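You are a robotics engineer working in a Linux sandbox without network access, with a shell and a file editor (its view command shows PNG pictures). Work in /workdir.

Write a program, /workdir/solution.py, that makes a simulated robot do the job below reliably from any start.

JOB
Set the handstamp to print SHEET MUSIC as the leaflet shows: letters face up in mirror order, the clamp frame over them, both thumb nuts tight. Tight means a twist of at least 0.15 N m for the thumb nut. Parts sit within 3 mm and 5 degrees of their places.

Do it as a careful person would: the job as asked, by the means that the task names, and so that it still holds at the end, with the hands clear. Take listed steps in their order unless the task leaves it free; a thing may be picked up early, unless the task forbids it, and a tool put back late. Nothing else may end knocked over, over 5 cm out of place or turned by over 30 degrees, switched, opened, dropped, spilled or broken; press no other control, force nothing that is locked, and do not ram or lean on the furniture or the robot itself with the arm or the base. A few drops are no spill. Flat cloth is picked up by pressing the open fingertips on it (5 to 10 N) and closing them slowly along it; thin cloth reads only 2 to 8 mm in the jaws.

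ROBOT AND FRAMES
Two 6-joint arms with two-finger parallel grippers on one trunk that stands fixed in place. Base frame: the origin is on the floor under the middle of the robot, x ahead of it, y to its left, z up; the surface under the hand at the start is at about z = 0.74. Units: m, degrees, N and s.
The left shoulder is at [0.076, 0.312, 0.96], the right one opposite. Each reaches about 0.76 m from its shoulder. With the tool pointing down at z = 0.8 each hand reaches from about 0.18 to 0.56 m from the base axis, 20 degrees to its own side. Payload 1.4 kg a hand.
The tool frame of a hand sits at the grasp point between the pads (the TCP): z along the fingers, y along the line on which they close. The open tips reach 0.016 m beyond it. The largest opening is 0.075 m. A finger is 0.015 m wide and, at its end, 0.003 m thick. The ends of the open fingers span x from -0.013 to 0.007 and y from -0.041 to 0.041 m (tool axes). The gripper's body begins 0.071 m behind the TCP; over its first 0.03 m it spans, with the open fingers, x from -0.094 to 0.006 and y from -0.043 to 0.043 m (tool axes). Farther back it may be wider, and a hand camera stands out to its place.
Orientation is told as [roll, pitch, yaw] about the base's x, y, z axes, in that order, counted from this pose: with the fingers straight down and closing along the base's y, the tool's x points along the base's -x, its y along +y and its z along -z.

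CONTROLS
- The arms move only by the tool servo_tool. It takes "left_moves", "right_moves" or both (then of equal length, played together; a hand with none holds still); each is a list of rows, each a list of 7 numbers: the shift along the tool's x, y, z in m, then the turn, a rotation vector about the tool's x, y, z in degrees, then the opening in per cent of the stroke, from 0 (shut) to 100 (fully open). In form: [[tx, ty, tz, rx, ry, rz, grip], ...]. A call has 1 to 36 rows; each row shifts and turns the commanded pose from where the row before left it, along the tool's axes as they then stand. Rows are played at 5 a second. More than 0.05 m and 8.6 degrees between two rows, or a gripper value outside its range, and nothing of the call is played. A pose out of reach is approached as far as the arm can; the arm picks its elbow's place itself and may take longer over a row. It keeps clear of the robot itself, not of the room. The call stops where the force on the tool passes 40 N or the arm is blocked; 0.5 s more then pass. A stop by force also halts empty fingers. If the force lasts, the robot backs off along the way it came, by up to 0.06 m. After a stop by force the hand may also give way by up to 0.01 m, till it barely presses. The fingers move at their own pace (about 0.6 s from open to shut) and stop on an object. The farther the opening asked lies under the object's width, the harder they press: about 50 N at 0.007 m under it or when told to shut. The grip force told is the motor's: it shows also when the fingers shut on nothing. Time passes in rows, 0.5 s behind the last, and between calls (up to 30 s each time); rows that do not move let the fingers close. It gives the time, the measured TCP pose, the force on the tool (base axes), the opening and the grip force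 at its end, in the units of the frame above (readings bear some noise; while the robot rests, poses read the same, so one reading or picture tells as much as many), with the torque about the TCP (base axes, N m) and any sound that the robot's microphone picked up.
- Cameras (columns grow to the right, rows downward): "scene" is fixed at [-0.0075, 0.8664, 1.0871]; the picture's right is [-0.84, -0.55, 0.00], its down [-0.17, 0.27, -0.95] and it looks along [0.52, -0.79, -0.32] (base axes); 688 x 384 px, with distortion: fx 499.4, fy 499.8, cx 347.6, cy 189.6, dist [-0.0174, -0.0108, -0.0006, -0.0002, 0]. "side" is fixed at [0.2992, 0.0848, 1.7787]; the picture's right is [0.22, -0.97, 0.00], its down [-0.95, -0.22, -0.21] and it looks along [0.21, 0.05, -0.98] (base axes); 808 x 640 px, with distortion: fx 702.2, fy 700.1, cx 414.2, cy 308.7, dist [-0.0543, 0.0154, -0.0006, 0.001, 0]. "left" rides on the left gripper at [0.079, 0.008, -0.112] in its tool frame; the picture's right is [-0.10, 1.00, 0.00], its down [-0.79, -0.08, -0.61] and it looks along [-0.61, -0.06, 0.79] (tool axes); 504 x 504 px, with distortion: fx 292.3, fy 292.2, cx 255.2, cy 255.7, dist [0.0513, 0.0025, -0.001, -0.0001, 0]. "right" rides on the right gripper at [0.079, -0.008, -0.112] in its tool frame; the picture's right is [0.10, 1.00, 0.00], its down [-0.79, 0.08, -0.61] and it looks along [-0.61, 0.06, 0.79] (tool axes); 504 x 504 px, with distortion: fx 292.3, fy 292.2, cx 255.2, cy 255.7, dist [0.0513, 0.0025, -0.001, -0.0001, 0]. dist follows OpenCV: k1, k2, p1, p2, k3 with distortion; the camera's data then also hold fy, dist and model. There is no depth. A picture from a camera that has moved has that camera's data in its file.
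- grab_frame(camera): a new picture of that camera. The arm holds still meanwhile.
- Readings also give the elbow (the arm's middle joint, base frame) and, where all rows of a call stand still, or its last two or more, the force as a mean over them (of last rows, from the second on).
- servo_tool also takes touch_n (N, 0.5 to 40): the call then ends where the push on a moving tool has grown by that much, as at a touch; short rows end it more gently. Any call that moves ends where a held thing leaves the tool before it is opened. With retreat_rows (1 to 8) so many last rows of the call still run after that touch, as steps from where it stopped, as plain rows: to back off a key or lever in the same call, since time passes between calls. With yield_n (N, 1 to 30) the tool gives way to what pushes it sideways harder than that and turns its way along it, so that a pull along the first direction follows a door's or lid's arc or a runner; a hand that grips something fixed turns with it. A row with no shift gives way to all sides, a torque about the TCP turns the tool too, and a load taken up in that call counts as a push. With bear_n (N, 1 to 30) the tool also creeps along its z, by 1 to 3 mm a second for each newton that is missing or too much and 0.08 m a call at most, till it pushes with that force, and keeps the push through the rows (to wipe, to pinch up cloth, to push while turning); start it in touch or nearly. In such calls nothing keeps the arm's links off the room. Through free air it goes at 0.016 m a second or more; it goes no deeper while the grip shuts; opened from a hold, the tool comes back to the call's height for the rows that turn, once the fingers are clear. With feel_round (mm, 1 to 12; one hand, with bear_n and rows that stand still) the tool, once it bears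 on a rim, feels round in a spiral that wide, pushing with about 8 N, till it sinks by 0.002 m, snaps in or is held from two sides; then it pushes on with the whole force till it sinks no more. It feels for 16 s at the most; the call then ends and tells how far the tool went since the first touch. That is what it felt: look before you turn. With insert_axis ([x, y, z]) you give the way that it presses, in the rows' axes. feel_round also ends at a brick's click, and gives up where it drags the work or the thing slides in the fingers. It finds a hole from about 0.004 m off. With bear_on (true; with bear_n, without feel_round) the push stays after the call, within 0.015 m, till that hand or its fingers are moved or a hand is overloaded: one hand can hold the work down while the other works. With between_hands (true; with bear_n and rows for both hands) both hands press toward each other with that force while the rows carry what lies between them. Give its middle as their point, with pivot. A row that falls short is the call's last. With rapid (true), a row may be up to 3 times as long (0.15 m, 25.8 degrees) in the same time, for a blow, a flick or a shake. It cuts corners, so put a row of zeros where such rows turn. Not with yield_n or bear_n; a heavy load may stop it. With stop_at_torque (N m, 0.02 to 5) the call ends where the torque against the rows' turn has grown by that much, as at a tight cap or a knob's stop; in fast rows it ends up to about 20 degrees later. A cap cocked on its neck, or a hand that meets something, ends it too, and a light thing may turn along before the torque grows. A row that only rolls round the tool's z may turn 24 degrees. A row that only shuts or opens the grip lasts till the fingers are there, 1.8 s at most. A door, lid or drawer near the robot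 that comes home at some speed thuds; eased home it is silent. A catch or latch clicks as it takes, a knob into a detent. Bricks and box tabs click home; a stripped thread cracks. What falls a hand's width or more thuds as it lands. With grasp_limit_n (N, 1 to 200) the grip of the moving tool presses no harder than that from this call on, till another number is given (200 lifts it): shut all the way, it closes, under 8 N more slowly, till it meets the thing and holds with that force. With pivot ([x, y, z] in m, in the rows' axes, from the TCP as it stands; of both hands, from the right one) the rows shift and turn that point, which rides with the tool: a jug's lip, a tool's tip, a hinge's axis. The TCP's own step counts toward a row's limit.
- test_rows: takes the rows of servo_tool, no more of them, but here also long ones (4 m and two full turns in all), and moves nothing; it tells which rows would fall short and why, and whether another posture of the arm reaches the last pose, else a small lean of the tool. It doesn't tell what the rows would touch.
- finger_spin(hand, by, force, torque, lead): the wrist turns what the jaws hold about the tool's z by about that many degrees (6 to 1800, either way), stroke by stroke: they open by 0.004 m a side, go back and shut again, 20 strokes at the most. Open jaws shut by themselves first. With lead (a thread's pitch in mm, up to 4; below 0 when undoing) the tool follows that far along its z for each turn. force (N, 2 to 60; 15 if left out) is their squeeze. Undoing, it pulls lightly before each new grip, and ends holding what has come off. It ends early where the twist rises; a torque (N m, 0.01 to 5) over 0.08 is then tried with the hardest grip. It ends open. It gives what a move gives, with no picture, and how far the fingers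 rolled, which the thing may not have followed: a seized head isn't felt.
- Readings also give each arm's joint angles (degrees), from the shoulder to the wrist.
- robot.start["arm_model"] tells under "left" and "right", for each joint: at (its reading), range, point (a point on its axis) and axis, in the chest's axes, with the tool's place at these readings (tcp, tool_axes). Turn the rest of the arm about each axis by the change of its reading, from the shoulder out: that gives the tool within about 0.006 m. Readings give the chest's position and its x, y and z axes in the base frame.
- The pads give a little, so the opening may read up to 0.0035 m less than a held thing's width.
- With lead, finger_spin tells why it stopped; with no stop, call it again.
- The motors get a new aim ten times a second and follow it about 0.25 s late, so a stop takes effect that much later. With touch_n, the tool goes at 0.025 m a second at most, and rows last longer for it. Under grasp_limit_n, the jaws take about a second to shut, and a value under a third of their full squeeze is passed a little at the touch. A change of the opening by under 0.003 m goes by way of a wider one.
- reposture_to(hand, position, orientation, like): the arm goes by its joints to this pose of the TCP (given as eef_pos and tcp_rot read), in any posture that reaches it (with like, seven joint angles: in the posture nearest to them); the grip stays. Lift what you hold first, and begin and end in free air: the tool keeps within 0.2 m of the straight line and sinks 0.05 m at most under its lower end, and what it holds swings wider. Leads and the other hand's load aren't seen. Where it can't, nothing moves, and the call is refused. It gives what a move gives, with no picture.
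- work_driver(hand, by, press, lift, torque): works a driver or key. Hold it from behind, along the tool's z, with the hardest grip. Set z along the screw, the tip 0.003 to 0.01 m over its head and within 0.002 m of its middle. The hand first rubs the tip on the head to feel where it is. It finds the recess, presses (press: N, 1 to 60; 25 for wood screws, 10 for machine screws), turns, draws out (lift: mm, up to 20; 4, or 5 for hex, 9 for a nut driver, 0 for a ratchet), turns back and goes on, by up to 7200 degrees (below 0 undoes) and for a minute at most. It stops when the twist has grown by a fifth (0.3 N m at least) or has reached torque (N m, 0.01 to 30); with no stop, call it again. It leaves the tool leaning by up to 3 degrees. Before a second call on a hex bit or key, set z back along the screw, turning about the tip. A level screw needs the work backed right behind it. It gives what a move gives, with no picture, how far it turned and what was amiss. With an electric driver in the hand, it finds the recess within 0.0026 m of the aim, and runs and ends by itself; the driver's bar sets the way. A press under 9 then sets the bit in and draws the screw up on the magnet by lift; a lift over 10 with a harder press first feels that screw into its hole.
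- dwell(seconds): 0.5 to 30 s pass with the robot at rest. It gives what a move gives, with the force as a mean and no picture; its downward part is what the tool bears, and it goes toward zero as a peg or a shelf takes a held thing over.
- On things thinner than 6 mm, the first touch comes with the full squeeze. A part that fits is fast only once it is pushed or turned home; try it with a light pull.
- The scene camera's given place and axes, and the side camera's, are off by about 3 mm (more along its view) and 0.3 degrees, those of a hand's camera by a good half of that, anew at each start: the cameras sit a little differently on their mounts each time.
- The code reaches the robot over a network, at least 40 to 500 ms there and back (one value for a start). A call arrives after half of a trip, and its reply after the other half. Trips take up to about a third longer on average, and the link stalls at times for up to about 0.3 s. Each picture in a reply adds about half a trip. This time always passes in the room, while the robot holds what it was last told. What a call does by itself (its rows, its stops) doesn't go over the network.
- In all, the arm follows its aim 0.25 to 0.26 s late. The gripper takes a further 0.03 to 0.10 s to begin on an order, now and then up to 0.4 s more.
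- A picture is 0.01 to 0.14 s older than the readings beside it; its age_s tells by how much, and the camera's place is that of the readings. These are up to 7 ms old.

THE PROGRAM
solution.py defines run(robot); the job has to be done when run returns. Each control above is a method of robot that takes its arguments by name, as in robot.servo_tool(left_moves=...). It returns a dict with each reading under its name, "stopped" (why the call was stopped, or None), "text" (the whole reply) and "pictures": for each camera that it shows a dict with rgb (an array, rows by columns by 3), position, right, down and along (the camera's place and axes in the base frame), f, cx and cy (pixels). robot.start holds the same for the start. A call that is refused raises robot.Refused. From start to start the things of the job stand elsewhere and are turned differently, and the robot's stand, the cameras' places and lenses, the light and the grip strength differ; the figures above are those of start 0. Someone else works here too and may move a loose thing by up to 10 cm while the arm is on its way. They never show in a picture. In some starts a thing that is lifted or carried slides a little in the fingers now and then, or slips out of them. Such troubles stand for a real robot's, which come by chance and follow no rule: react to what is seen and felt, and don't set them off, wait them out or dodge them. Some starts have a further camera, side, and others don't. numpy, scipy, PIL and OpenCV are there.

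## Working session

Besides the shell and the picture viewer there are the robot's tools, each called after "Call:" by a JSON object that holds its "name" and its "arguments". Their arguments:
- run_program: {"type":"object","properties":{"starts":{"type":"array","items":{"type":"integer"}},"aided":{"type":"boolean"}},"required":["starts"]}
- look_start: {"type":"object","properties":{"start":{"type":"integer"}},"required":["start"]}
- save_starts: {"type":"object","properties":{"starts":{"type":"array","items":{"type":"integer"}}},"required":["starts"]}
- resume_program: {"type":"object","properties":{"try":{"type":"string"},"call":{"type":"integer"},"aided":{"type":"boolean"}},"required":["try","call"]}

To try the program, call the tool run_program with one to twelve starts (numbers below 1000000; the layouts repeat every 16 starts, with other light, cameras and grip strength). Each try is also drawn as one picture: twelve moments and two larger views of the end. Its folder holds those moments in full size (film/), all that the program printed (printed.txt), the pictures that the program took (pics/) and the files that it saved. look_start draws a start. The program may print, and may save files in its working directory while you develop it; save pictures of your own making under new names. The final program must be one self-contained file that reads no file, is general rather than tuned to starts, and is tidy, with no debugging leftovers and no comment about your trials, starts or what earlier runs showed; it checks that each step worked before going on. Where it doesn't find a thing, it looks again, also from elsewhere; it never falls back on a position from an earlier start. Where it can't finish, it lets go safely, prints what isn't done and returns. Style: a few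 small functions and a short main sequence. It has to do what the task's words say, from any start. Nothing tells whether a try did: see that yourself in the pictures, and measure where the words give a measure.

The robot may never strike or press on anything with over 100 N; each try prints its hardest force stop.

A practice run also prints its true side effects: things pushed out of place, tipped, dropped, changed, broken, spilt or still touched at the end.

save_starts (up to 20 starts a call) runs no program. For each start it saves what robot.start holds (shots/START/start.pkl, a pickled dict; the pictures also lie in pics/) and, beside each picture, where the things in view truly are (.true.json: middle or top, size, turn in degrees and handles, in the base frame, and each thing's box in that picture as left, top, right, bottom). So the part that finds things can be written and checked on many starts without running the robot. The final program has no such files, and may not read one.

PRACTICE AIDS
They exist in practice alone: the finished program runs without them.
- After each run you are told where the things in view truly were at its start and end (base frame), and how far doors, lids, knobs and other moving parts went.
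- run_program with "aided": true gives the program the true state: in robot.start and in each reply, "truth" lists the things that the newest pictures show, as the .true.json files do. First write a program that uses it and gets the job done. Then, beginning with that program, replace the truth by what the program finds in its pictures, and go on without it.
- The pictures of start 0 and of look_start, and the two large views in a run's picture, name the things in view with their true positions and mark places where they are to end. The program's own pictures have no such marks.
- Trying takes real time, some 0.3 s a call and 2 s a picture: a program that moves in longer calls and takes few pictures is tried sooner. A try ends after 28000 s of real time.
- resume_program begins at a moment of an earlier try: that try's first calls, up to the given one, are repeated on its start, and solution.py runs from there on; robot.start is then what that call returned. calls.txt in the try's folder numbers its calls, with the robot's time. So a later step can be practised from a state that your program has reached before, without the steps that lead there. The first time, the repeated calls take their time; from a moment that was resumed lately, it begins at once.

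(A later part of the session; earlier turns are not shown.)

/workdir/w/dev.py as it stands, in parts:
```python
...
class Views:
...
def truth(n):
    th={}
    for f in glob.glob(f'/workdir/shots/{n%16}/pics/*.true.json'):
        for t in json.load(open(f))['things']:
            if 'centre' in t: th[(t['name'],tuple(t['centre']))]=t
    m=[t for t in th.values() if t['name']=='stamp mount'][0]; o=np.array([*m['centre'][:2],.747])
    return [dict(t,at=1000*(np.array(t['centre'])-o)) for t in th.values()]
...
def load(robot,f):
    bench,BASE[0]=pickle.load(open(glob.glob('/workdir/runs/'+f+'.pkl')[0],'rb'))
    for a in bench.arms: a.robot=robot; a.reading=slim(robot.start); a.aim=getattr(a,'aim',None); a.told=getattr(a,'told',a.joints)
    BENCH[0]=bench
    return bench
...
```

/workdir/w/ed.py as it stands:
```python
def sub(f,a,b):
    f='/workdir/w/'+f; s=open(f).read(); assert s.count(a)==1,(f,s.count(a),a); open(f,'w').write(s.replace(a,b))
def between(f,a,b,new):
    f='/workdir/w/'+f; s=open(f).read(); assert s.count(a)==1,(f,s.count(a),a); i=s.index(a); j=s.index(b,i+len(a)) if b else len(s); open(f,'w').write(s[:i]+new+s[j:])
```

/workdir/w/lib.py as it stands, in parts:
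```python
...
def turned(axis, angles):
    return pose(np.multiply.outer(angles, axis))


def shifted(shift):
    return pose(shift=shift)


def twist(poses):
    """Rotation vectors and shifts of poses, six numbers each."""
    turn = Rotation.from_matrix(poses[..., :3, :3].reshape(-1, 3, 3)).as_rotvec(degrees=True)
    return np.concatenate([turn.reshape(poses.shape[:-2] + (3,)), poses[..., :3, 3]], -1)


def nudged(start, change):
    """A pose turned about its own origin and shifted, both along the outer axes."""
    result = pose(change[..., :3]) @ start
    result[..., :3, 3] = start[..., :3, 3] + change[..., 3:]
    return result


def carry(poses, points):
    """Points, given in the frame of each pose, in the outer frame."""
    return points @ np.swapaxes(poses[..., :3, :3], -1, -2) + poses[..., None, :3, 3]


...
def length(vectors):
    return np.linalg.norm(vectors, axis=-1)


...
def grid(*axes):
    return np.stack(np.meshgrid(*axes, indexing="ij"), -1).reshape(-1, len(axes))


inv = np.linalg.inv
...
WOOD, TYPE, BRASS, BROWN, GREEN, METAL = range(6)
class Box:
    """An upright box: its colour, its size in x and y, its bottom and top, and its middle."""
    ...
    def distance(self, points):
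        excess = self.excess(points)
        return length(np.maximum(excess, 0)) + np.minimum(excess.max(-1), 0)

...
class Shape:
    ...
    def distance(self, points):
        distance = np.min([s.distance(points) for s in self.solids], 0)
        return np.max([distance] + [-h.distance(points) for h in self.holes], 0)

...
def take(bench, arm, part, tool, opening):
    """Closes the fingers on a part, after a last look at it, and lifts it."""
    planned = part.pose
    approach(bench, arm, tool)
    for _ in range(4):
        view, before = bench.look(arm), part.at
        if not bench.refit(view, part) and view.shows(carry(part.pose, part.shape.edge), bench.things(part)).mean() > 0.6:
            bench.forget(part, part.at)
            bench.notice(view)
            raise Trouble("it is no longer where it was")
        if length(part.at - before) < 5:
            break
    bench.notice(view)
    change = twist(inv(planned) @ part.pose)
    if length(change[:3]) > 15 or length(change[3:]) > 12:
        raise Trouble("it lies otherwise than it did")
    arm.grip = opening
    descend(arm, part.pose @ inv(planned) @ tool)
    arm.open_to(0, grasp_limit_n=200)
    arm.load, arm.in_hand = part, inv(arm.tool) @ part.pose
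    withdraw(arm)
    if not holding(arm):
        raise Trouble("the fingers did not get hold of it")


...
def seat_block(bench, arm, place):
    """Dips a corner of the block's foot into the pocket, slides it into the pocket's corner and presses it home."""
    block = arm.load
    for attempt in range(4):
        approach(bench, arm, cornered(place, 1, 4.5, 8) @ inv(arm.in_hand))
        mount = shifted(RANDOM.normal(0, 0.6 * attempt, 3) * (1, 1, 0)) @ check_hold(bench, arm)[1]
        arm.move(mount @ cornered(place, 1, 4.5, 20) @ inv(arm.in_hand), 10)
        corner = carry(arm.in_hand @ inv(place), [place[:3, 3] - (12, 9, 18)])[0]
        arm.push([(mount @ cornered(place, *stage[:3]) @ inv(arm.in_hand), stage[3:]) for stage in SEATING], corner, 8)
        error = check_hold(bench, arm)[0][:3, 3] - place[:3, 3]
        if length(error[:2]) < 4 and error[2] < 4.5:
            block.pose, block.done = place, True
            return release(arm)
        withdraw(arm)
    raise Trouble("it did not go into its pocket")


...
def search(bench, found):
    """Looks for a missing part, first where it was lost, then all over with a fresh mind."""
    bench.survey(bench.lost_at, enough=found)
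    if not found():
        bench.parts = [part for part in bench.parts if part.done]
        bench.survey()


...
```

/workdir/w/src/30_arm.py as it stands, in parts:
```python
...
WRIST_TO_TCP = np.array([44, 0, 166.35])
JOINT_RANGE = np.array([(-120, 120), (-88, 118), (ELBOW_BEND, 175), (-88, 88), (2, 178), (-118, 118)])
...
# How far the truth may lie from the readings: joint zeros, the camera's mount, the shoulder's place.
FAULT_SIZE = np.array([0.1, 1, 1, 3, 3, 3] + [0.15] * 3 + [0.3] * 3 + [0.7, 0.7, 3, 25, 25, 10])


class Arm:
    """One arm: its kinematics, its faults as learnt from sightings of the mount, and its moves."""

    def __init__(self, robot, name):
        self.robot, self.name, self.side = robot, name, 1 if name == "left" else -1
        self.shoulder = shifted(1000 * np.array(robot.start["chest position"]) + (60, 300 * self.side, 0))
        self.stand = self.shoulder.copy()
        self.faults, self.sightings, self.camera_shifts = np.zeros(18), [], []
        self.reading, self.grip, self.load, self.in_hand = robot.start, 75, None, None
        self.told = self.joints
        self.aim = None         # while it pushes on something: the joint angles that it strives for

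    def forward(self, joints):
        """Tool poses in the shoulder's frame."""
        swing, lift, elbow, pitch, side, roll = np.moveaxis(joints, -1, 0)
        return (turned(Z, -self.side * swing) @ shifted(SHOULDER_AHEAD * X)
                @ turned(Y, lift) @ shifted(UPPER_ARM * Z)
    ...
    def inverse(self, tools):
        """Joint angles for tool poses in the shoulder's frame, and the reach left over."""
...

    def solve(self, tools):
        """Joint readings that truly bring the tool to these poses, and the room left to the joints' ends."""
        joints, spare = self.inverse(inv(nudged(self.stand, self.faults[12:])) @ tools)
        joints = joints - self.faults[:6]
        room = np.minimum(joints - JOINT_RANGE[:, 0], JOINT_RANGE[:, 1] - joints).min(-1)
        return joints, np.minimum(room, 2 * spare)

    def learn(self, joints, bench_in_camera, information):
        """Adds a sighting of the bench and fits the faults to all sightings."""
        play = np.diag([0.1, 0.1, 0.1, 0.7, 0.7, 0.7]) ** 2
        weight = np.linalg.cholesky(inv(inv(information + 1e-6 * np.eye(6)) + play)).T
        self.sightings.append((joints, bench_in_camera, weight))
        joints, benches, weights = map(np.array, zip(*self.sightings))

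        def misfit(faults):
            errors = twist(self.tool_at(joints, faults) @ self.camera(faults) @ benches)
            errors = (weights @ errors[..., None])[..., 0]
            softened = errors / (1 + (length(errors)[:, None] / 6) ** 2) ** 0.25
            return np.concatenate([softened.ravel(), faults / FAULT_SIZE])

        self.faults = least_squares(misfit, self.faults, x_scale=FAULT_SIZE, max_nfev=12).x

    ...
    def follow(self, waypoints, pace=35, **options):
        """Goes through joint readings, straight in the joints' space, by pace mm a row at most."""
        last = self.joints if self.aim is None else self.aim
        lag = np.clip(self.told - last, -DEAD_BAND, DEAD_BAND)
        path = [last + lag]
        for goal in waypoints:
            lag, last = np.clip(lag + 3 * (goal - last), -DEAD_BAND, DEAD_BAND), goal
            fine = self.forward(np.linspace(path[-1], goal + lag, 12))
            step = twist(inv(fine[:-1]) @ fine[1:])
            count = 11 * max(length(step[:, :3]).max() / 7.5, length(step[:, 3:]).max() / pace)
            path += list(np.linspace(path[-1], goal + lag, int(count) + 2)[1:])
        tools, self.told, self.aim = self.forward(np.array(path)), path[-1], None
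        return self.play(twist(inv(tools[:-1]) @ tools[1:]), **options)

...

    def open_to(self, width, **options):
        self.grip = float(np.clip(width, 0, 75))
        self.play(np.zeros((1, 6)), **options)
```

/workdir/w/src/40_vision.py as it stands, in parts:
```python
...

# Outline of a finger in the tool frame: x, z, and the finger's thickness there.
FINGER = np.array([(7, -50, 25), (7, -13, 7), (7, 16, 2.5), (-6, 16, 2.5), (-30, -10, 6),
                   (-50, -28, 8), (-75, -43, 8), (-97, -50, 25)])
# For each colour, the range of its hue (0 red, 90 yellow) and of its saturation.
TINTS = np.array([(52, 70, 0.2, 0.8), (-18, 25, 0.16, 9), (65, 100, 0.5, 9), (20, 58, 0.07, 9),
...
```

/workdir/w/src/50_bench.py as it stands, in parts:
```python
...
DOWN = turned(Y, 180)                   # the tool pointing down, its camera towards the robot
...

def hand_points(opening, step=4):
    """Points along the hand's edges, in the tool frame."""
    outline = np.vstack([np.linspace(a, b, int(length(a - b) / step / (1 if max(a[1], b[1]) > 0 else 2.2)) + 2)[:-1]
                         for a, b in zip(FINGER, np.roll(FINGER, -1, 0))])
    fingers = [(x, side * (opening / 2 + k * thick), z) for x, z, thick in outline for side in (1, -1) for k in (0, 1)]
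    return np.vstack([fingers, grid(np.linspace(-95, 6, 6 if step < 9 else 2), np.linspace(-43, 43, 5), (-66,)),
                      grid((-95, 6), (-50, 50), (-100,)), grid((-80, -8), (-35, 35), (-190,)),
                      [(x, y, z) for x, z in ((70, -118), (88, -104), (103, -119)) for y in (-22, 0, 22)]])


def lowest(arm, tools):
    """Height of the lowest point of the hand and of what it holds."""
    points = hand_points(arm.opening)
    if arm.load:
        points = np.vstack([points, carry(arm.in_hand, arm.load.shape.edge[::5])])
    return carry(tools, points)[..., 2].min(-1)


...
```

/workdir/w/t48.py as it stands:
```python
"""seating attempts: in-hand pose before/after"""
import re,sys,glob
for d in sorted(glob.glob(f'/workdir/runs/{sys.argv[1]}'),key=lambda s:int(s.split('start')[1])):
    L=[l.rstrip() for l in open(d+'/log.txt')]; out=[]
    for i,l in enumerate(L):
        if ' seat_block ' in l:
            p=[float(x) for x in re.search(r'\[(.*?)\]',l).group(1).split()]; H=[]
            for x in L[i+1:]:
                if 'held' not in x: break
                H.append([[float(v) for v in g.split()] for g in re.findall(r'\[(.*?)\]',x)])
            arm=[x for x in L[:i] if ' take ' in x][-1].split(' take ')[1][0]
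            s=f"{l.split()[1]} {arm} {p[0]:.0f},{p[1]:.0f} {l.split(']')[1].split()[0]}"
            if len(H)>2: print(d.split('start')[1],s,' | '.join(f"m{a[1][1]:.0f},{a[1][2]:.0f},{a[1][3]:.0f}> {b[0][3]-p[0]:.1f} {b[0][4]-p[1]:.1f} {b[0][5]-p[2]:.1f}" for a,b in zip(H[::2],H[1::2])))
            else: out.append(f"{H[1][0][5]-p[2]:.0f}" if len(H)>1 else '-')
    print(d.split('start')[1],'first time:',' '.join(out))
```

View /workdir/start0/pics/000_side.png

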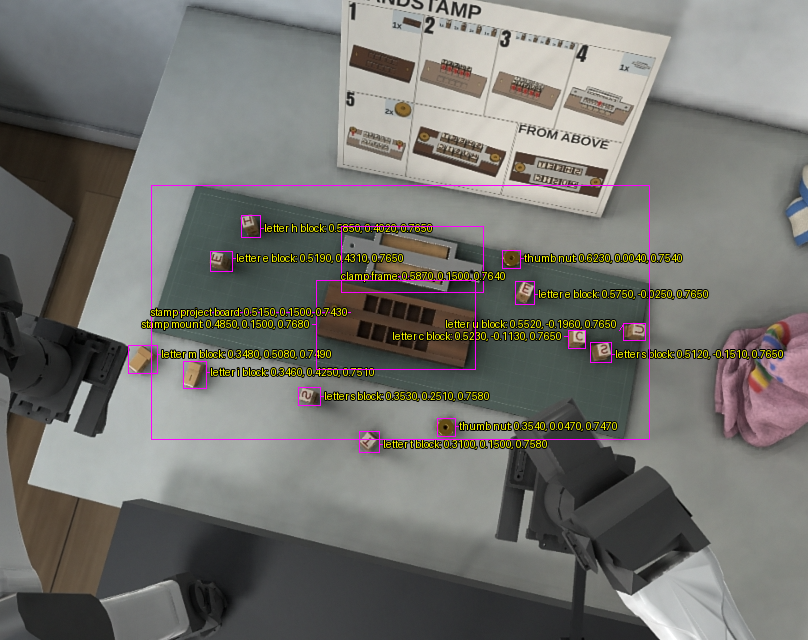

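```bash
cd /workdir/runs; ls | tail -8; cat 036_start7/printed.txt | cut -c1-400 | head -30; cat ../solution.py | head -50; cd ../w; python3 t48.py '033_start*' | cut -c1-220; cat ed.py build.py
```

```text
033_start5
033_start6
033_start7
033_start8
033_start9
034_start10
035_start7
036_start7
0 0 760 left hand would fall short: row 23 (row 23: the arm would meet the robot's body; short by 0.011 m and 0.0 degrees; no clear posture reaches the last pose from here; it does with the tool turned by [0.0, 30.0, 0.0] degrees about the base axes)
0 -30 760 left hand would fall short: row 8, 9, 10, 11, 12, 13, 14, 15, 16, 17, 18, 19, 20, 21, 22, 23 (row 8: the arm would meet the robot's body; short by 0.005 m and 0.0 degrees; no clear posture reaches the last pose from here)
90 0 760 left hand would fall short: row 5, 6, 7, 8, 9, 10, 11, 12, 13, 14, 15, 16, 17, 18, 19, 20, 21, 22, 23 (row 5: joint 6 at its end (
90 30 760 left hand would fall short: row 17, 18, 19, 20, 21, 22, 23 (row 17: joint 6 at its end (1 is at the shoulder); short by 0.008 m an
-90 0 760 left hand would fall short: row 17, 18, 19, 20, 21, 22, 23 (row 17: the arm would meet the robot's body; short by 0.006 m and 0.0 
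180 0 760 left hand would fall short: row 1, 2, 3, 4, 5, 6, 7, 8, 9, 10, 11, 12, 13, 14, 15, 16, 17, 18, 19, 20, 21, 22, 23 (row 1: joint 6 
60 30 760 left hand would fall short: row 19, 20, 21, 22, 23 (row 19: the arm would meet the robot's body; short by 0.007 m and 0.0 degrees;
0 0 900 every row is in reach
0 30 900 left hand would fall short: row 1, 2, 3, 4, 5, 6, 7, 8, 9 (row 1: joint 4 at its end (1 is at the shoulder); short by 0.035 m and 
-60 -30 760 left hand would fall short: row 16, 17, 18, 19, 20, 21, 22, 23 (row 16: the arm would meet the robot's body; short by 0.008 m and 
import os; os.environ['OMP_NUM_THREADS']='1'; os.environ['OPENBLAS_NUM_THREADS']='1'
import sys; sys.path.insert(0,'/workdir/w')
from dev import *
def run(robot):
    b=load(robot,'033_start7/step8'); arm=b.arms[0]; out=[]
    here=arm.shoulder@arm.forward(arm.joints); shown=0
    for yaw,tilt,z in ((0,0,760),(0,-30,760),(90,0,760),(90,30,760),(-90,0,760),(180,0,760),(60,30,760),(0,0,900),(0,30,900),(-60,-30,760)):
        T=lambda x: shifted((x,100,z))@turned(Z,yaw)@turned(Y,tilt)@DOWN
        a=twist(inv(here)@T(380)); rows=[[*(a[3:]/1000),*a[:3],100]]
        d=twist(inv(T(380))@T(370)); rows+=[[*(d[3:]/1000),0,0,0,100]]*22
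        r=robot.test_rows(left_moves=[[float(x) for x in q] for q in rows]); out.append((yaw,tilt,z,r['text']))
        print(yaw,tilt,z,r['text'][:330 if shown<2 else 130].replace('\n',' ')); shown+=1
    pickle.dump(out,open('t.pkl','wb'))
1 first time: 1 -0 2
2 v40 r 20,-43 sl20c m0,-1,-1> -3.8 1.5 4.1 | m1,1,1> -3.7 1.4 5.0 | m-0,-1,1> -3.7 1.5 3.9
2 v48 l 20,-22 sl20c m-1,-3,-0> -0.2 -5.3 1.2 | m-1,-2,0> 0.1 -1.3 3.4
2 first time: 3 2
3 first time: 1 2 2 1 -1 -1 1 2 1 0
4 v86 l -20,0 sl1b m-1,-1,-0> -0.3 6.7 4.7 | m-0,-0,1> 0.0 -0.8 2.0
4 v92 l -20,22 sl6c m0,1,-0> 0.1 -12.5 -6.4 | m-0,-0,1> 0.3 -3.1 4.1
4 first time: 1 0 -0 1 1 0 2 0
5 v84 r -20,-22 sl5c m-0,-0,-0> -2.0 -12.2 -5.2 | m-5,-6,-3> -21.6 -11.0 10.2 | m-1,1,1> -0.2 1.5 1.5
5 v92 r -20,0 sl12c m-1,2,-0> 0.2 -6.8 -6.1 | m0,0,0> -1.5 -1.5 10.7 | m-2,0,-1> 0.4 -7.3 -5.1 | m0,0,0> -12.6 -4.5 11.4
5 v106 r -20,0 sl10c m0,2,-4> 1.1 0.8 12.4 | m1,4,-1> 0.3 10.8 9.6 | m-4,-5,-5> -21.7 -13.6 10.0 | m9,-11,10> 4.5 -4.5 16.7
5 v120 r -20,0 sl11c m0,1,-3> 0.6 -7.4 -6.3 | m0,0,0> -16.0 -2.5 9.1 | m1,1,-3> 0.5 -8.7 -8.1 | m0,0,0> -5.4 -3.0 11.4
5 v131 r -20,0 sl10c m-0,3,-5> 2.6 5.2 10.5 | m-1,2,-3> -0.3 -9.5 -8.2 | m0,0,0> 0.4 -8.0 -5.5 | m-10,-12,-12> -20.5 -3.8 9.1
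5 v142 r -20,0 sl10c m1,6,-4> 2.8 7.3 10.3 | m6,8,4> 0.0 0.5 0.9
5 v152 r -20,43 sl20c m-1,2,-1> -0.5 1.2 11.1 | m3,2,4> -0.2 -5.1 -4.9 | m0,0,0> -21.2 -11.6 11.3 | m7,5,8> 0.0 -0.1 1.5
5 first time: 3 1 -0 -1 2 1 0
6 v39 l 20,-43 sl20c m0,-0,1> 4.5 0.1 -0.2 | m-0,-1,-0> -2.8 0.2 3.6
6 v79 l 20,43 sl23c m-1,-2,0> -0.4 -2.4 5.2 | m-0,-1,-0> 0.2 -0.4 0.4
6 v85 l -20,-43 sl48c m-0,-1,1> -8.3 -5.9 11.6 | m-1,-1,0> -2.7 1.5 2.1
6 first time: 1 2 2 2 4 4 1
7 v65 l 20,0 sl1c m0,1,-1> 0.3 9.1 1.9 | m0,0,0> 0.2 0.8 1.5
7 v79 l 20,43 sl1c m-0,-1,-0> 0.3 -12.2 -8.4 | m0,-1,0> 0.7 0.0 0.8
7 v89 l -20,-22 sl21c m0,0,0> 0.0 2.4 5.5 | m0,0,0> 0.4 -7.2 5.1 | m0,0,0> -0.2 -6.4 5.1 | m0,0,0> 6.9 2.5 11.0
7 v100 l -20,-22 sl3b m-1,-0,-1> -0.6 5.7 6.1 | m0,0,0> -0.8 0.3 2.7
7 first time: -0 1 0 -0 3
8 first time: -3
9 v43 l 20,-22 sl24c m-0,-2,0> 0.3 -7.1 0.2 | m-1,-2,0> 0.2 -8.8 1.2 | m-0,-3,0> 0.2 -6.1 0.7 | m1,-4,2> -0.1 1.4 1.0
9 first time: 4 -0 -0 2 0 -3 2 0 4
10 v40 l 20,-43 sl7c m1,1,0> 0.4 -8.7 -5.8 | m5,-4,4> 1.0 -10.0 9.7 | m0,-1,1> -0.6 -1.2 0.3
10 first time: 
11 v44 l 20,-22 sl35c m-0,-2,-0> -6.0 -5.1 9.5 | m-1,-3,1> -4.2 -5.2 9.5 | m-1,-3,0> -5.1 -4.9 9.6 | m-1,-2,0> -3.1 -5.2 9.5
11 v62 l 20,0 sl26c m-0,-3,-0> -0.2 -6.3 2.5 | m4,2,1> 0.0 -0.5 0.0
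11 first time: 2 1 0 1 0 1 2 0
12 v39 r 20,-43 sl21c m0,1,-1> 3.6 1.8 0.6 | m1,-0,2> 3.7 1.5 1.7
12 v47 l 20,-22 sl50c m-2,-3,0> -4.6 -4.2 10.2 | m-1,-3,1> 1.5 -3.4 10.4 | m-0,-2,0> -5.0 -6.3 9.7 | m-1,-2,0> -5.6 -4.4 10.2
12 v65 l 20,0 sl43c m-0,-3,-0> -1.4 -4.3 10.3 | m-1,-3,0> -3.1 -4.2 10.3 | m-0,-3,0> -4.6 -4.2 10.2 | m-1,-4,0> -11.5 -4.1 10.4
12 v81 l 20,0 sl47c m-0,-5,-0> 0.7 -7.7 -1.3 | m-1,-4,-0> 0.9 -7.5 -1.4 | m-1,-4,0> 0.7 -7.0 -1.3 | m-1,-4,0> 0.4 -11.0 5.7
12 v92 l 20,0 sl42c m1,-2,-0> -6.1 -4.0 10.1 | m-1,-4,0> -5.7 -4.6 10.2 | m0,-4,1> -3.7 -4.3 10.1 | m-0,-5,1> 0.1 -2.6 -0.3
12 v128 r -20,-43 sl12c m-1,-3,-0> -4.0 2.4 5.8 | m-1,-4,1> -4.0 2.0 6.3 | m-2,-3,0> -4.0 2.9 5.9 | m0,-3,2> -3.5 1.1 5.5
12 v139 r -20,-43 sl12c m-4,-3,-0> -4.0 1.4 5.5 | m-2,-4,1> -3.8 1.0 6.5 | m-4,-3,2> -3.8 1.2 7.4 | m-5,-4,1> -4.8 1.1 6.9
12 v154 l -20,-22 sl55c m0,-5,0> 0.4 -7.3 10.1 | m0,0,0> 7.2 -6.6 8.9 | m-7,-4,2> -10.7 -5.5 9.6 | m2,-6,2> 4.9 -3.8 10.7
12 v167 l -20,-22 sl30c m-6,0,1> -5.1 0.4 11.0 | m0,0,0> 5.7 -3.9 9.9 | m0,0,0> 0.2 -7.5 -1.4 | m0,0,0> 1.4 -3.7 8.9
12 v179 r -20,-22 sl16c m-8,-1,0> 0.0 -4.9 3.6 | m-8,-2,2> 0.3 3.7 18.0 | m0,0,0> 7.1 1.8 12.3 | m-7,5,1> -0.9 18.2 9.6
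12 v199 l -20,22 sl20c m-8,-3,2> 0.2 -3.0 5.5 | m0,0,0> 0.6 -5.3 1.9 | m-7,-7,-1> 0.4 -1.6 0.2
12 v211 l -20,43 sl13b m-8,-7,-0> -8.3 -6.1 0.3 | m-8,-8,0> -8.7 -5.0 3.6 | m-10,-9,0> -7.8 -2.2 9.7 | m-7,-8,2> -7.9 -6.2 0.6
12 v225 l -20,43 sl14b m-8,-8,0> -8.6 -4.2 6.6 | m1,-8,-0> 12.1 -2.0 11.5 | m-9,-9,2> -9.1 -6.1 4.9 | m-9,-9,1> -8.8 -4.2 7.3
12 v236 l -20,43 sl15b m-8,-7,0> -8.9 -4.3 6.7 | m-8,-10,2> -8.8 -2.1 4.0 | m1,-4,-0> 5.6 -0.6 9.7 | m-9,-10,0> -9.0 -0.9 3.1
12 v250 l -20,43 sl14b m-8,-8,1> -8.8 -4.7 7.6 | m-9,-9,0> -8.8 -5.3 7.6 | m-9,-10,0> -8.8 -1.3 3.1 | m-8,-10,1> -8.8 -5.2 7.1
12 v264 l -20,43 sl14b m-7,-7,-1> -8.5 -8.4 8.6 | m2,-7,-2> 9.1 -1.9 10.8 | m-9,-10,1> -0.3 -0.3 -0.8
12 first time: 2 1 2 4 1 3
def sub(f,a,b):
    f='/workdir/w/'+f; s=open(f).read(); assert s.count(a)==1,(f,s.count(a),a); open(f,'w').write(s.replace(a,b))
def between(f,a,b,new):
    f='/workdir/w/'+f; s=open(f).read(); assert s.count(a)==1,(f,s.count(a),a); i=s.index(a); j=s.index(b,i+len(a)) if b else len(s); open(f,'w').write(s[:i]+new+s[j:])
import glob,sys
src=''.join(open(f).read() for f in sorted(glob.glob('/workdir/w/src/*.py'))).rstrip()+'\n'
open('/workdir/w/lib.py','w').write(src)
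if 'final' in sys.argv: open('/workdir/solution.py','w').write(src)
print(len(src.splitlines()),'lines')
```

```bash
cd /workdir/w; cat > t49.py <<'E'
"""parts found where no part was at the start and none was put"""
import re,sys,glob
from dev import *
for d in sorted(glob.glob(f'/workdir/runs/{sys.argv[1]}'),key=lambda s:int(s.split('start')[1])):
    n=int(d.split('start')[1]); T=[t['at'] for t in truth(n)]; out=[]
    for l in open(d+'/log.txt'):
        m=re.search(r' (take|set_down) .*?\[(.*?)\]',l)
        if m:
            p=np.array([float(x) for x in m.group(2).split()])
            if m.group(1)=='take':
                e=min(length((p-t)[:2]) for t in T)
                if e>12: out.append(f"{l.split()[1]} {l.split()[5:7]} {p} {e:.0f}")
            T.append(p)
        if 'slipped' in l or 'SOUND' in l: out.append(l.strip()[:70])
    print(n,out)
E
OMP_NUM_THREADS=1 python3 t49.py '033_start*' | cut -c1-600; ls /workdir/runs/033_start3; cat /workdir/runs/033_start3/printed.txt | tail -5 | cut -c1-300
```

```text
1 ["v60 ['BLOCK', 'E'] [192. -19.  14.] 22", "v67 ['BLOCK', 'None'] [-36. 125.  19.] 76"]
2 ["v62 ['BLOCK', 'None'] [175. 163.   1.] 64", "v63 ['BLOCK', 'None'] [ 138. -145.    8.] 48", "v84 ['BLOCK', 'None'] [187. 159.   2.] 13"]
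3 []
4 ["v41 ['BLOCK', 'S'] [-183. -150.   12.] 12", "v64 ['BLOCK', 'None'] [-229. -246.    0.] 26", "v137 ['NUT', 'None'] [ 203. -194.    3.] 44"]
5 []
6 ["v96 ['BLOCK', 'None'] [ 29. 499.   3.] 109"]
7 []
8 ["v52 ['BLOCK', 'None'] [-361. -131.   13.] 192", "v59 ['BLOCK', 'None'] [-107.  -57.    3.] 76"]
9 ["v68 ['BLOCK', 'None'] [-50. 418.   2.] 94"]
10 ["v46 ['BLOCK', 'None'] [180. 211.   2.] 18", "v50 ['BLOCK', 'None'] [217. 207.   9.] 17", "v59 ['BLOCK', 'None'] [140.  21.  18.] 43"]
11 ["v93 ['BLOCK', 'None'] [-164.   48.    1.] 24", "v120 ['BLOCK', 'None'] [-254.  146.    3.] 106", "v124 ['BLOCK', 'None'] [-208.   99.    2.] 41", "v127 ['BLOCK', 'None'] [-234.   31.    2.] 51"]
12 ["v74 ['BLOCK', 'None'] [-152.   38.    0.] 60", "v90 ['BLOCK', 'E'] [-202.   34.   11.] 15", "v188 ['BLOCK', 'U'] [-181.  -52.   13.] 12"]
calls.txt
end.pkl
film
film.png
log.txt
pics
printed.txt
solution.py
step0.pkl
step1.pkl
step10.pkl
step11.pkl
step12.pkl
step2.pkl
step3.pkl
step4.pkl
step5.pkl
step6.pkl
step7.pkl
step8.pkl
step9.pkl
views
c160 v53 451s the letter E: it does not lie well in the fingers
c333 v95 933s the clamp frame: it is not where it was
```

```bash
cd /workdir/runs; grep -v held 033_start6/log.txt | grep -B12 -A6 "v96 .*take" | cut -c1-200; echo; grep -v held 033_start9/log.txt | grep -B6 -A6 "v68 .*take" | cut -c1-200; cd ../w; OMP_NUM_THREADS=1 python3 -c "
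from dev import *
for n in (6,9): print(n,[(t['name'][7:8],t['at'][:2].round().astype(int).tolist(),t['tilt']) for t in truth(n)])"
```

```text
the letter M | b[ -51 -393] U[  42 -319] n[191  29] b[-133   36] M[177 218] n[ 56 158] I[149 260] b[ 29 499]
c298 v83 702s take left BLOCK M [177. 218.  12.] up1.00 sl40c sk-0
c307 v85 713s seat_block [-20. -43.  32.] sl48c sk0
== step6 call 323 t 595.3 cpu 67
the letter U | b[ -51 -393] U[  42 -319] n[191  29] b[-133   36] n[ 56 158] I[149 260] b[ 29 499]
c323 v89 764s take right BLOCK U [  42. -319.   17.] up1.00 sl0b sk0
c332 v91 783s set_down [-190. -160.   11.] up1.00 sl1c sk0
c339 v92 798s take left BLOCK U [-191. -163.   10.] up1.00 sl5b sk0
c347 v94 818s seat_block [-20. -22.  32.] sl3b sk-1
== step7 call 357 t 662.8 cpu 72
the letter S | b[ -51 -393] n[191  29] b[-133   36] n[ 56 158] I[149 260] b[ 29 499]
c357 v96 888s fetch BLOCK None [ 29. 499.   3.] up-0.13
c357 v96 889s take left BLOCK None [ 29. 499.   3.] up-0.13 sl53c sk2
c359 v97 915s the letter S: it is no longer where it was
c359 v97 922s take right BLOCK None [-133.   36.    3.] up-0.13 sl32b sk0
c368 v99 947s set_down [-185.  -60.   14.] up0.96 sl40c sk0
c375 v100 978s take right BLOCK None [ -51. -393.    1.] up0.00 sl5c sk-0
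c383 v102 997s set_down [-190. -160.    2.] up0.00 sl6c sk-0
c391 v103 1020s take right BLOCK None [-191. -160.    2.] up-0.01 sl31b sk-0

c198 v64 518s seat_block [20. 43. 32.] sl5b sk-2
== step5 call 207 t 373.3 cpu 36
the letter M | n[  58 -148] U[ 186 -263] S[   7 -340] C[ -74 -285] I[ -9 226] n[-83  69] b[ 42 399]
c207 v66 571s take left BLOCK None [ 42. 399.   2.] up0.00 sl10c sk-0
c214 v67 584s the letter M: the fingers did not get hold of it
c215 v67 585s search [ 42. 405.   0.]
c217 v68 604s take left BLOCK None [-50. 418.   2.] up-0.00 sl25c sk-0
c224 v70 619s set_down [-130. -120.    2.] up0.00 sl25c sk-0
c231 v71 638s take right BLOCK None [-131. -120.    1.] up0.01 sl24b sk-0
c240 v73 654s set_down [-125.  -20.   13.] up0.96 sl56c sk2
c247 v74 666s search [-125.  -20.    0.]
c251 v76 677s take right BLOCK M [-130.  -17.   11.] up1.00 sl10c sk-0
c259 v78 688s seat_block [-20. -43.  32.] sl11c sk0
6 [('s', [-69, -63], 0), ('h', [28, 248], 0), ('e', [-88, -270], 0), ('e', [-14, 183], 0), ('t', [81, 402], 90), ('m', [176, 216], 0), ('u', [42, -318], 0), ('s', [-51, -391], 90), ('i', [148, 259], 0), ('c', [-132, 34], 97), ('r', [102, 0], 0), ('u', [55, 156], 0), ('u', [190, 28], 0), ('o', [0, 0], 0), ('r', [30, 0], 0), ('e', [102, 0], 0)]Traceback (most recent call last):
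  File "<string>", line 3, in <module>
    for n in (6,9): print(n,[(t['name'][7:8],t['at'][:2].round().astype(int).tolist(),t['tilt']) for t in truth(n)])
                                                                                      ~^^^^^^^^
KeyError: 'tilt'
```

```bash
cd /workdir/runs; cat 034_start10/solution.py | tail -20; head -30 034_start10/printed.txt | cut -c1-260
```

```text
import os; os.environ['OMP_NUM_THREADS']='1'; os.environ['OPENBLAS_NUM_THREADS']='1'
import sys; sys.path.insert(0,'/workdir/w')
from dev import *
def campose(p):
    P=np.eye(4); P[:3,:3]=np.array([p['right'],p['down'],p['along']]).T; P[:3,3]=1000*np.array(p['position']); return P
def watch(robot,arm,n):
    first=None; t0=arm.reading['t']; print(arm.joints,F(arm))
    for k in range(n):
        p=robot.grab_frame(camera=arm.name)['pictures'][arm.name]; g=cv2.cvtColor(p['rgb'],cv2.COLOR_RGB2GRAY)[20:200,100:400].astype(np.float32)
        if first is None: first=g,campose(p)
        s=cv2.phaseCorrelate(first[0],g)[0]
        print(f"  {arm.reading['t']-t0:.1f} px {s[0]:.1f} {s[1]:.1f}",twist(inv(first[1])@campose(p)).round(1),arm.joints.round(1))
        arm.reading=robot.dwell(seconds=0.5)
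def run(robot):
    robot=Rob(robot)
    b=load(robot,'033_start10/step1'); arm=b.arms[0]
    watch(robot,arm,8)
    b.go(arm,np.array([10,60,50,60,90,-20.])); watch(robot,arm,5)
    b.go(arm,np.array([30,55,55,60,90,-60.])); watch(robot,arm,5)
    b.go(arm,np.array([0,66,35,50,90,0.])); watch(robot,arm,6)
[-4.8  75.99 22.84 49.61 89.33 -4.51] F[7.8 1.2 0.4] M[ 0.01  0.1  -0.1 ] op 75.1 t 246.8 None
  0.0 px 0.0 0.0 [ 0. -0. -0.  0.  0. -0.] [-4.8 76.  22.8 49.6 89.3 -4.5]
  1.2 px 9.6 52.6 [ 0.6 -0.1 -0.1 -0.6 -3.8  0.2] [-4.8 76.8 22.1 49.9 89.2 -4.6]
  2.6 px 9.9 52.7 [ 0.6 -0.1 -0.1 -0.7 -3.8  0.2] [-4.8 76.6 22.4 49.8 89.3 -4.5]
  3.9 px 9.7 52.9 [ 0.6 -0.1 -0.1 -0.7 -3.8  0.2] [-4.8 76.6 22.5 49.7 89.3 -4.5]
  5.1 px 10.3 53.3 [ 0.7 -0.1 -0.1 -0.7 -4.   0.1] [-4.8 76.6 22.5 49.7 89.3 -4.5]
  6.4 px 3.4 45.1 [ 0.7 -0.1 -0.1 -0.8 -4.   0.1] [-4.8 76.5 22.8 49.5 89.3 -4.5]
  7.6 px 9.7 53.6 [ 0.7 -0.1 -0.1 -0.8 -4.   0.1] [-4.8 76.5 22.8 49.5 89.3 -4.5]
  8.8 px 9.8 53.6 [ 0.7 -0.1 -0.1 -0.8 -4.   0.1] [-4.8 76.9 22.  50.1 89.3 -4.5]
[ 10.05  59.42  50.1   58.75  90.15 -19.47] F[-12.3   2.6  -0.3] M[-0.06 -0.04  0.03] op 75.1 t 258.5 None
  0.0 px 0.0 0.0 [ 0.  0. -0. -0. -0.  0.] [ 10.   59.4  50.1  58.7  90.2 -19.5]
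  1.3 px -19.2 -51.0 [ 1.7 -0.7 -0.5 -1.9 -4.5 -0. ] [ 10.2  59.4  51.3  59.6  90.2 -19.4]
  2.6 px -53.4 44.8 [ 1.3 -0.5 -0.4 -1.  -3.1  0.2] [ 10.2  59.4  50.6  59.6  90.1 -19.4]
  3.8 px -50.0 27.2 [ 1.3 -0.5 -0.3 -1.  -3.1  0.2] [ 10.2  59.5  50.5  59.7  90.1 -19.4]
  5.1 px -53.3 45.0 [ 1.2 -0.5 -0.3 -1.  -2.9  0.2] [ 10.2  59.5  50.4  59.7  90.1 -19.4]
[ 29.83  55.48  54.4   60.1   90.03 -59.79] F[ 2.8 -1.9 -0.3] M[-0.03  0.03  0.02] op 75.1 t 267.2 None
  0.0 px 0.0 0.0 [-0.  0. -0.  0. -0.  0.] [ 29.8  55.5  54.4  60.1  90.  -59.8]
  1.3 px 0.0 -0.0 [-0.  -0.   0.  -0.1  0.2  0.1] [ 29.9  55.5  54.3  60.1  90.  -59.8]
  2.5 px 0.1 -0.0 [-0.  -0.   0.  -0.1  0.2  0.1] [ 29.9  55.5  54.3  60.1  90.  -59.8]
  3.8 px 0.1 -0.1 [-0.  -0.   0.  -0.1  0.2  0.2] [ 29.9  55.5  54.3  60.1  90.  -59.8]
  5.0 px 0.9 0.3 [ 0.  -0.1 -0.  -0.3  0.1  0.3] [ 29.9  55.5  54.4  60.2  90.  -59.8]
[-0.18 67.15 31.76 51.29 89.96 -0.42] F[5.9 0.2 0.8] M[ 0.07  0.08 -0.03] op 75.1 t 276.7 None
  0.0 px -0.0 -0.0 [0. 0. 0. 0. 0. 0.] [-0.2 67.2 31.8 51.3 90.  -0.4]
  1.2 px 0.1 0.2 [ 0.   0.   0.   0.4 -0.1  0. ] [-0.3 67.1 32.1 51.1 90.1 -0.4]
  2.5 px 0.1 0.4 [ 0.   0.   0.   0.4 -0.2 -0.1] [-0.3 67.  32.2 51.  90.1 -0.4]
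  3.7 px 0.1 0.5 [ 0.1  0.  -0.   0.4 -0.3 -0. ] [-0.3 67.3 31.7 51.4 90.1 -0.4]
  5.0 px -0.0 0.8 [ 0.1  0.  -0.   0.4 -0.3 -0. ] [-0.3 67.2 31.8 51.3 90.1 -0.4]
  6.2 px -0.1 0.9 [ 0.1  0.  -0.   0.4 -0.4 -0.1] [-0.3 67.2 31.8 51.3 90.1 -0.4]
```

```bash
cd /workdir/runs; for s in 1 2 3 4 5 6 7 8 9 10 11 12; do echo "$s: $(grep -E "^c[0-9]+ v[0-9]+ [0-9]+s (the|a) " 033_start$s/log.txt | sed -E 's/^c[0-9]+ (v[0-9]+) [0-9]+s [^:]*: /\1 /; s/it is no longer where it was/GONE/; s/the fingers did not get hold of it/NOHOLD/; s/it does not lie well in the fingers/BADHOLD/; s/it did not go into its pocket/NOSEAT/; s/it lies otherwise than it did/OTHER/' | tr '\n' ';' | cut -c1-330)"; done; grep -v held 033_start6/log.txt | grep -B1 -A4 "take.*\[ *8[0-9]\. *40" | cut -c1-160; python3 - <<'E'
import pickle
e=pickle.load(open('/workdir/runs/036_start7/t.pkl','rb')); print(len(e))
import sys; sys.path.insert(0,'/workdir/w')
from dev import *
v=Views('033_start9')[67]; print(v['reading'].keys())
E
```

```text
1: v44 GONE;v60 OTHER;v62 OTHER;v63 GONE;v72 no place to put it;v78 no place to put it;
2: v56 GONE;v61 GONE;v63 GONE;v64 GONE;v77 GONE;v85 GONE;v88 no place to put it;v95 GONE;v126 GONE;v158 GONE;
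3: v53 BADHOLD;v95 it is not where it was;
4: v62 BADHOLD;v135 GONE;v135 the left arm was stopped on its way;v135 the left arm was stopped on its way;v137 GONE;v138 GONE;v140 GONE;v140 the left arm was stopped on its way;v141 the hand met something on its way down;v143 the hand met something on its way down;v145 the hand met something on its way down;
5: v81 BADHOLD;v100 NOSEAT;v114 NOSEAT;v128 NOSEAT;v139 NOSEAT;
6: v45 BADHOLD;v65 BADHOLD;v97 GONE;v151 GONE;
7: v48 BADHOLD;v53 NOHOLD;v73 NOHOLD;v97 NOSEAT;v109 NOHOLD;v111 NOHOLD;v113 NOHOLD;v115 NOHOLD;v117 NOHOLD;v119 NOHOLD;
8: v44 GONE;v53 GONE;v60 NOHOLD;
9: v67 NOHOLD;v105 no place to put it;v108 it is not where it was;v110 it is not where it was;v112 it is not where it was;v114 it is not where it was;v116 it is not where it was;v118 it is not where it was;v120 it is not where it was;v122 it is not where it was;v124 it is not where it was;v126 it is not where it was;v128 it is not 
10: v47 GONE;v50 GONE;v51 GONE;v53 GONE;v57 OTHER;v58 GONE;v62 GONE;
11: v52 NOSEAT;v88 no place to put it;v99 BADHOLD;v128 NOHOLD;v130 NOHOLD;v133 NOHOLD;v136 NOHOLD;
12: v55 NOSEAT;v73 NOSEAT;v89 NOSEAT;v101 OTHER;v136 NOSEAT;v147 NOSEAT;v162 NOSEAT;v175 NOSEAT;v187 NOSEAT;v219 NOSEAT;v233 NOSEAT;v244 NOSEAT;v258 NOSEAT;v273 no place to put it;v276 it is not where it was;v278 it is not where it was;v280 it is not where it was;v282 it is not where it was;v284 it is not where it was;v286 it is not
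c239 v70 564s fetch BLOCK None [ 82. 404.   1.] up0.00
c239 v70 565s take left BLOCK None [ 82. 404.   1.] up0.00 sl24c sk-0
c247 v71 583s set_down [-190.  -60.    2.] up-0.01 sl24c sk-0
c254 v72 612s take right BLOCK None [-183.  -59.    2.] up-0.01 sl20b sk-0
c263 v74 629s set_down [-185.  -60.   13.] up0.96 sl56c sk-0
c275 v77 654s take left BLOCK T [-190.  -61.   10.] up1.00 sl19c sk-0
10
dict_keys(['stopped', 't', 'left_eef_pos', 'left_tcp_rot', 'left_ft_force', 'left_moment', 'left_opening', 'left_grasp_force', 'left_joint angles', 'left_elbow', 'right_eef_pos', 'right_tcp_rot', 'right_ft_force', 'right_moment', 'right_opening', 'right_grasp_force', 'right_joint angles', 'right_elbow', "left joints allow a turn about the tool's z of", 'chest position', 'chest axes'])
```

```bash
cd /workdir/w; cat t43.py; OMP_NUM_THREADS=1 python3 t43.py 033_start9 "[66,67,68]" 1 3; sed -n 207,218p ../runs/033_start9/calls.txt; OMP_NUM_THREADS=1 python3 -c "
from dev import *
for n in range(16):
    T=truth(n); P=np.array([t['at'] for t in T if 'block' in t['name'] or 'nut' in t['name']]); print(n,len(P),P.min(0)[:2].round(),P.max(0)[:2].round(),[(t['name'][:14],t['at'][:2].round().astype(int).tolist()) for t in T if not any(k in t['name'] for k in ('block','nut','stamp','frame'))])
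"
```

```text
"""t43.py run "[ids]" scale ncols : views with the bench state known right after each (from the next view's record)"""
from dev import *
V=Views(sys.argv[1]); ims=[]; sc=float(sys.argv[3]); after=len(sys.argv)>5
for k in eval(sys.argv[2]):
    e=V[k]; v=mkview(e); b=V[min(k+1,len(V)-1)]['bench'] if after else e['bench']
    items=[(s,p) for s,p in b.things()[2:]]+[(SLAB,np.eye(4))]
    im=overlay(v,items,sc,(255,255,0))
    if e['load']:
        for a in v.project(getattr(lib,e['load'][0]).edge,v.arm.tool@e['load'][1])*sc: cv2.circle(im,tuple(a.round().astype(int).tolist()),0,(0,0,255),-1)
    ims.append(label(im[:int(370*sc)],f"{k} c{e['call']} {e['name']} {v.pose[:3,3].round()}"))
sheet(ims,int(sys.argv[4]))
207 373.3 s servo_tool
208 390.0 s servo_tool
209 390.1 s grab_frame
210 391.4 s servo_tool
211 392.6 s servo_tool
212 393.4 s servo_tool
213 394.3 s servo_tool
214 396.3 s servo_tool
215 397.6 s servo_tool
216 399.6 s servo_tool
217 399.6 s grab_frame
218 412.9 s servo_tool
0 12 [-175. -346.] [138. 358.] []
1 12 [-193. -355.] [172. 366.] []
2 12 [-198. -297.] [205. 348.] []
3 12 [-250. -359.] [143. 344.] []
4 12 [-149. -406.] [161. 350.] [('closet door', [-258, -816]), ('pink t-shirt', [54, -575])]
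5 12 [-179. -359.] [186. 299.] [('pink t-shirt', [54, -575])]
6 12 [-132. -391.] [190. 402.] []
7 12 [-170. -290.] [199. 388.] [('pink t-shirt', [54, -575]), ('closet door', [-258, -816])]
8 12 [-151. -386.] [177. 353.] []
9 12 [-125. -338.] [186. 398.] [('pink t-shirt', [54, -575])]
10 12 [-180. -403.] [198. 380.] [('pink t-shirt', [54, -575])]
11 12 [-154. -358.] [188. 300.] []
12 12 [-147. -384.] [180. 388.] []
13 12 [-180. -344.] [185. 331.] []
14 12 [-210. -341.] [186. 377.] []
15 12 [-199. -338.] [188. 346.] []
```

View /workdir/w/a.png

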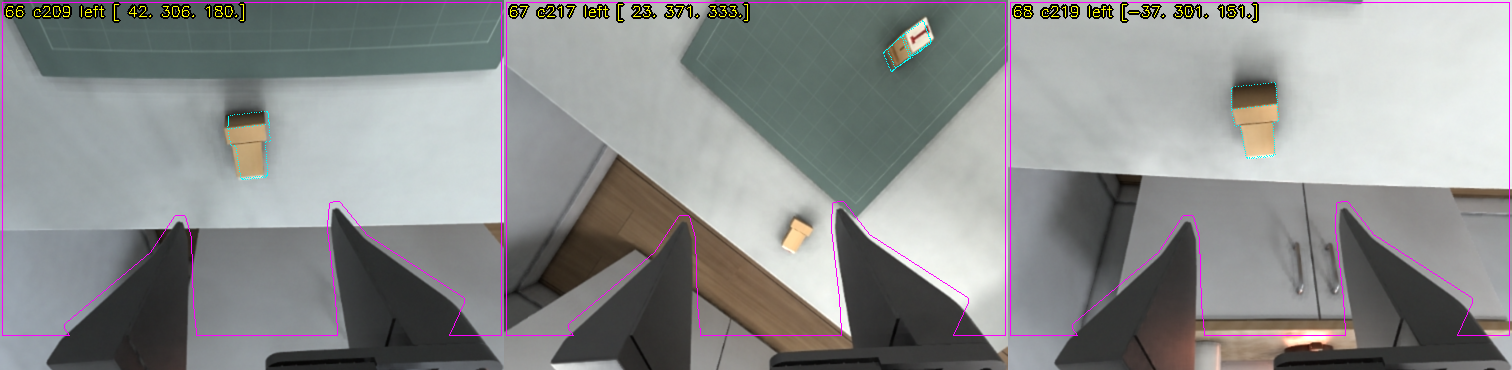

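```bash
cd /workdir/w; cp -r src src_033
python3 - <<'E'
from ed import *
f='src/30_arm.py'
sub(f,'''FAULT_SIZE = np.array([0.1, 1, 1, 3, 3, 3] + [0.15] * 3 + [0.3] * 3 + [0.7, 0.7, 3, 25, 25, 10])
''','''FAULT_SIZE = np.array([0.1, 1, 1, 3, 3, 3] + [0.15] * 3 + [0.3] * 3 + [0.7, 0.7, 3, 25, 25, 10])
BASE_PLATE = Box(METAL, (400, 2000), -167, -103, (-100, 0))     # the robot's own, in a shoulder's frame
# Outline of a finger in the tool frame: x, z, and the finger's thickness there.
FINGER = np.array([(7, -50, 25), (7, -13, 7), (7, 16, 2.5), (-6, 16, 2.5), (-30, -10, 6),
                   (-50, -28, 8), (-75, -43, 8), (-97, -50, 25)])


def hand_points(opening, step=4):
    """Points along the hand's edges, in the tool frame."""
    outline = np.vstack([np.linspace(a, b, int(length(a - b) / step / (1 if max(a[1], b[1]) > 0 else 2.2)) + 2)[:-1]
                         for a, b in zip(FINGER, np.roll(FINGER, -1, 0))])
    fingers = [(x, side * (opening / 2 + k * thick), z) for x, z, thick in outline for side in (1, -1) for k in (0, 1)]
    return np.vstack([fingers, grid(np.linspace(-95, 6, 6 if step < 9 else 2), np.linspace(-43, 43, 5), (-66,)),
                      grid((-95, 6), (-50, 50), (-100,)), grid((-80, -8), (-35, 35), (-130, -160, -190)),
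                      [(x, y, z) for x, z in ((70, -118), (88, -104), (103, -119)) for y in (-22, 0, 22)]])


HULL = hand_points(50, 99)
''')
sub(f,'''        self.told = self.joints
''','''        self.told, self.mishaps = self.joints, []
''')
between(f,'    def solve(self, tools):','    def learn(','''    def solve(self, tools):
        """Joint readings that truly bring the tool to these poses, and the room, in about mm, that is left there."""
        tools = inv(nudged(self.stand, self.faults[12:])) @ tools
        joints, spare = self.inverse(tools)
        joints = joints - self.faults[:6]
        to_ends = np.minimum(joints - JOINT_RANGE[:, 0], JOINT_RANGE[:, 1] - joints).min(-1)
        room = np.array(np.minimum(3 * to_ends, 2 * spare))
        near = (room > 0) & (np.minimum(tools[..., 0, 3], carry(tools, [-WRIST_TO_TCP])[..., 0, 0]) < 270)
        gap = BASE_PLATE.distance(carry(self.forward(joints[near]), HULL)).min(-1)
        room[near] = np.minimum(room[near], 2 * (gap - 12))
        return joints, room

''')
sub(f,'''        tools, self.told, self.aim = self.forward(np.array(path)), path[-1], None
''','''        path[-1:] = path[-2] + np.outer((0.6, 0.9, 1, 1), path[-1] - path[-2])      # ease to a stop
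        tools, self.told, self.aim = self.forward(np.array(path)), path[-1], None
''')
sub(f,'''    def open_to(self''','''    def rest(self):
        """Waits until the arm has stopped swaying."""
        for _ in range(6):
            before, self.reading = self.tool, self.robot.dwell(seconds=0.5)
            if length(twist(inv(before) @ self.tool) * (2, 2, 2, 1, 1, 1)) < 0.7:
                break

    def open_to(self''')
between('src/40_vision.py','# Outline of a finger','# For each colour','')
between('src/50_bench.py','def hand_points(','def lowest(','')
E
python3 build.py; OMP_NUM_THREADS=1 python3 - <<'E'
from dev import *
import re
e=pickle.load(open('/workdir/runs/036_start7/t.pkl','rb'))
sh=shifted((60,300,960))
for yaw,tilt,z,t in e:
    T=np.array([shifted((x,100,z))@turned(Z,yaw)@turned(Y,tilt)@DOWN for x in 380-10*np.arange(23)])
    g=BASE_PLATE.distance(carry(inv(sh)@T,HULL)).min(-1)
    m=re.search(r"row (\d+): the arm would meet the robot's body; short by ([\d.]+)",t)
    print(yaw,tilt,z,m and (m.groups(),g[int(m.group(1))-1].round(1)))
E
```

```text
1448 lines
0 0 760 (('23', '0.011'), np.float64(-7.0))
0 -30 760 (('8', '0.005'), np.float64(1.3))
90 0 760 None
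90 30 760 None
-90 0 760 (('17', '0.006'), np.float64(10.0))
180 0 760 None
60 30 760 (('19', '0.007'), np.float64(6.2))
0 0 900 None
0 30 900 None
-60 -30 760 (('16', '0.008'), np.float64(-18.6))
```

```bash
cd /workdir/w; OMP_NUM_THREADS=1 python3 t43.py 033_start5 "[92,93,94,95,106,107]" 1.3 3
```

```text
(no output)
```

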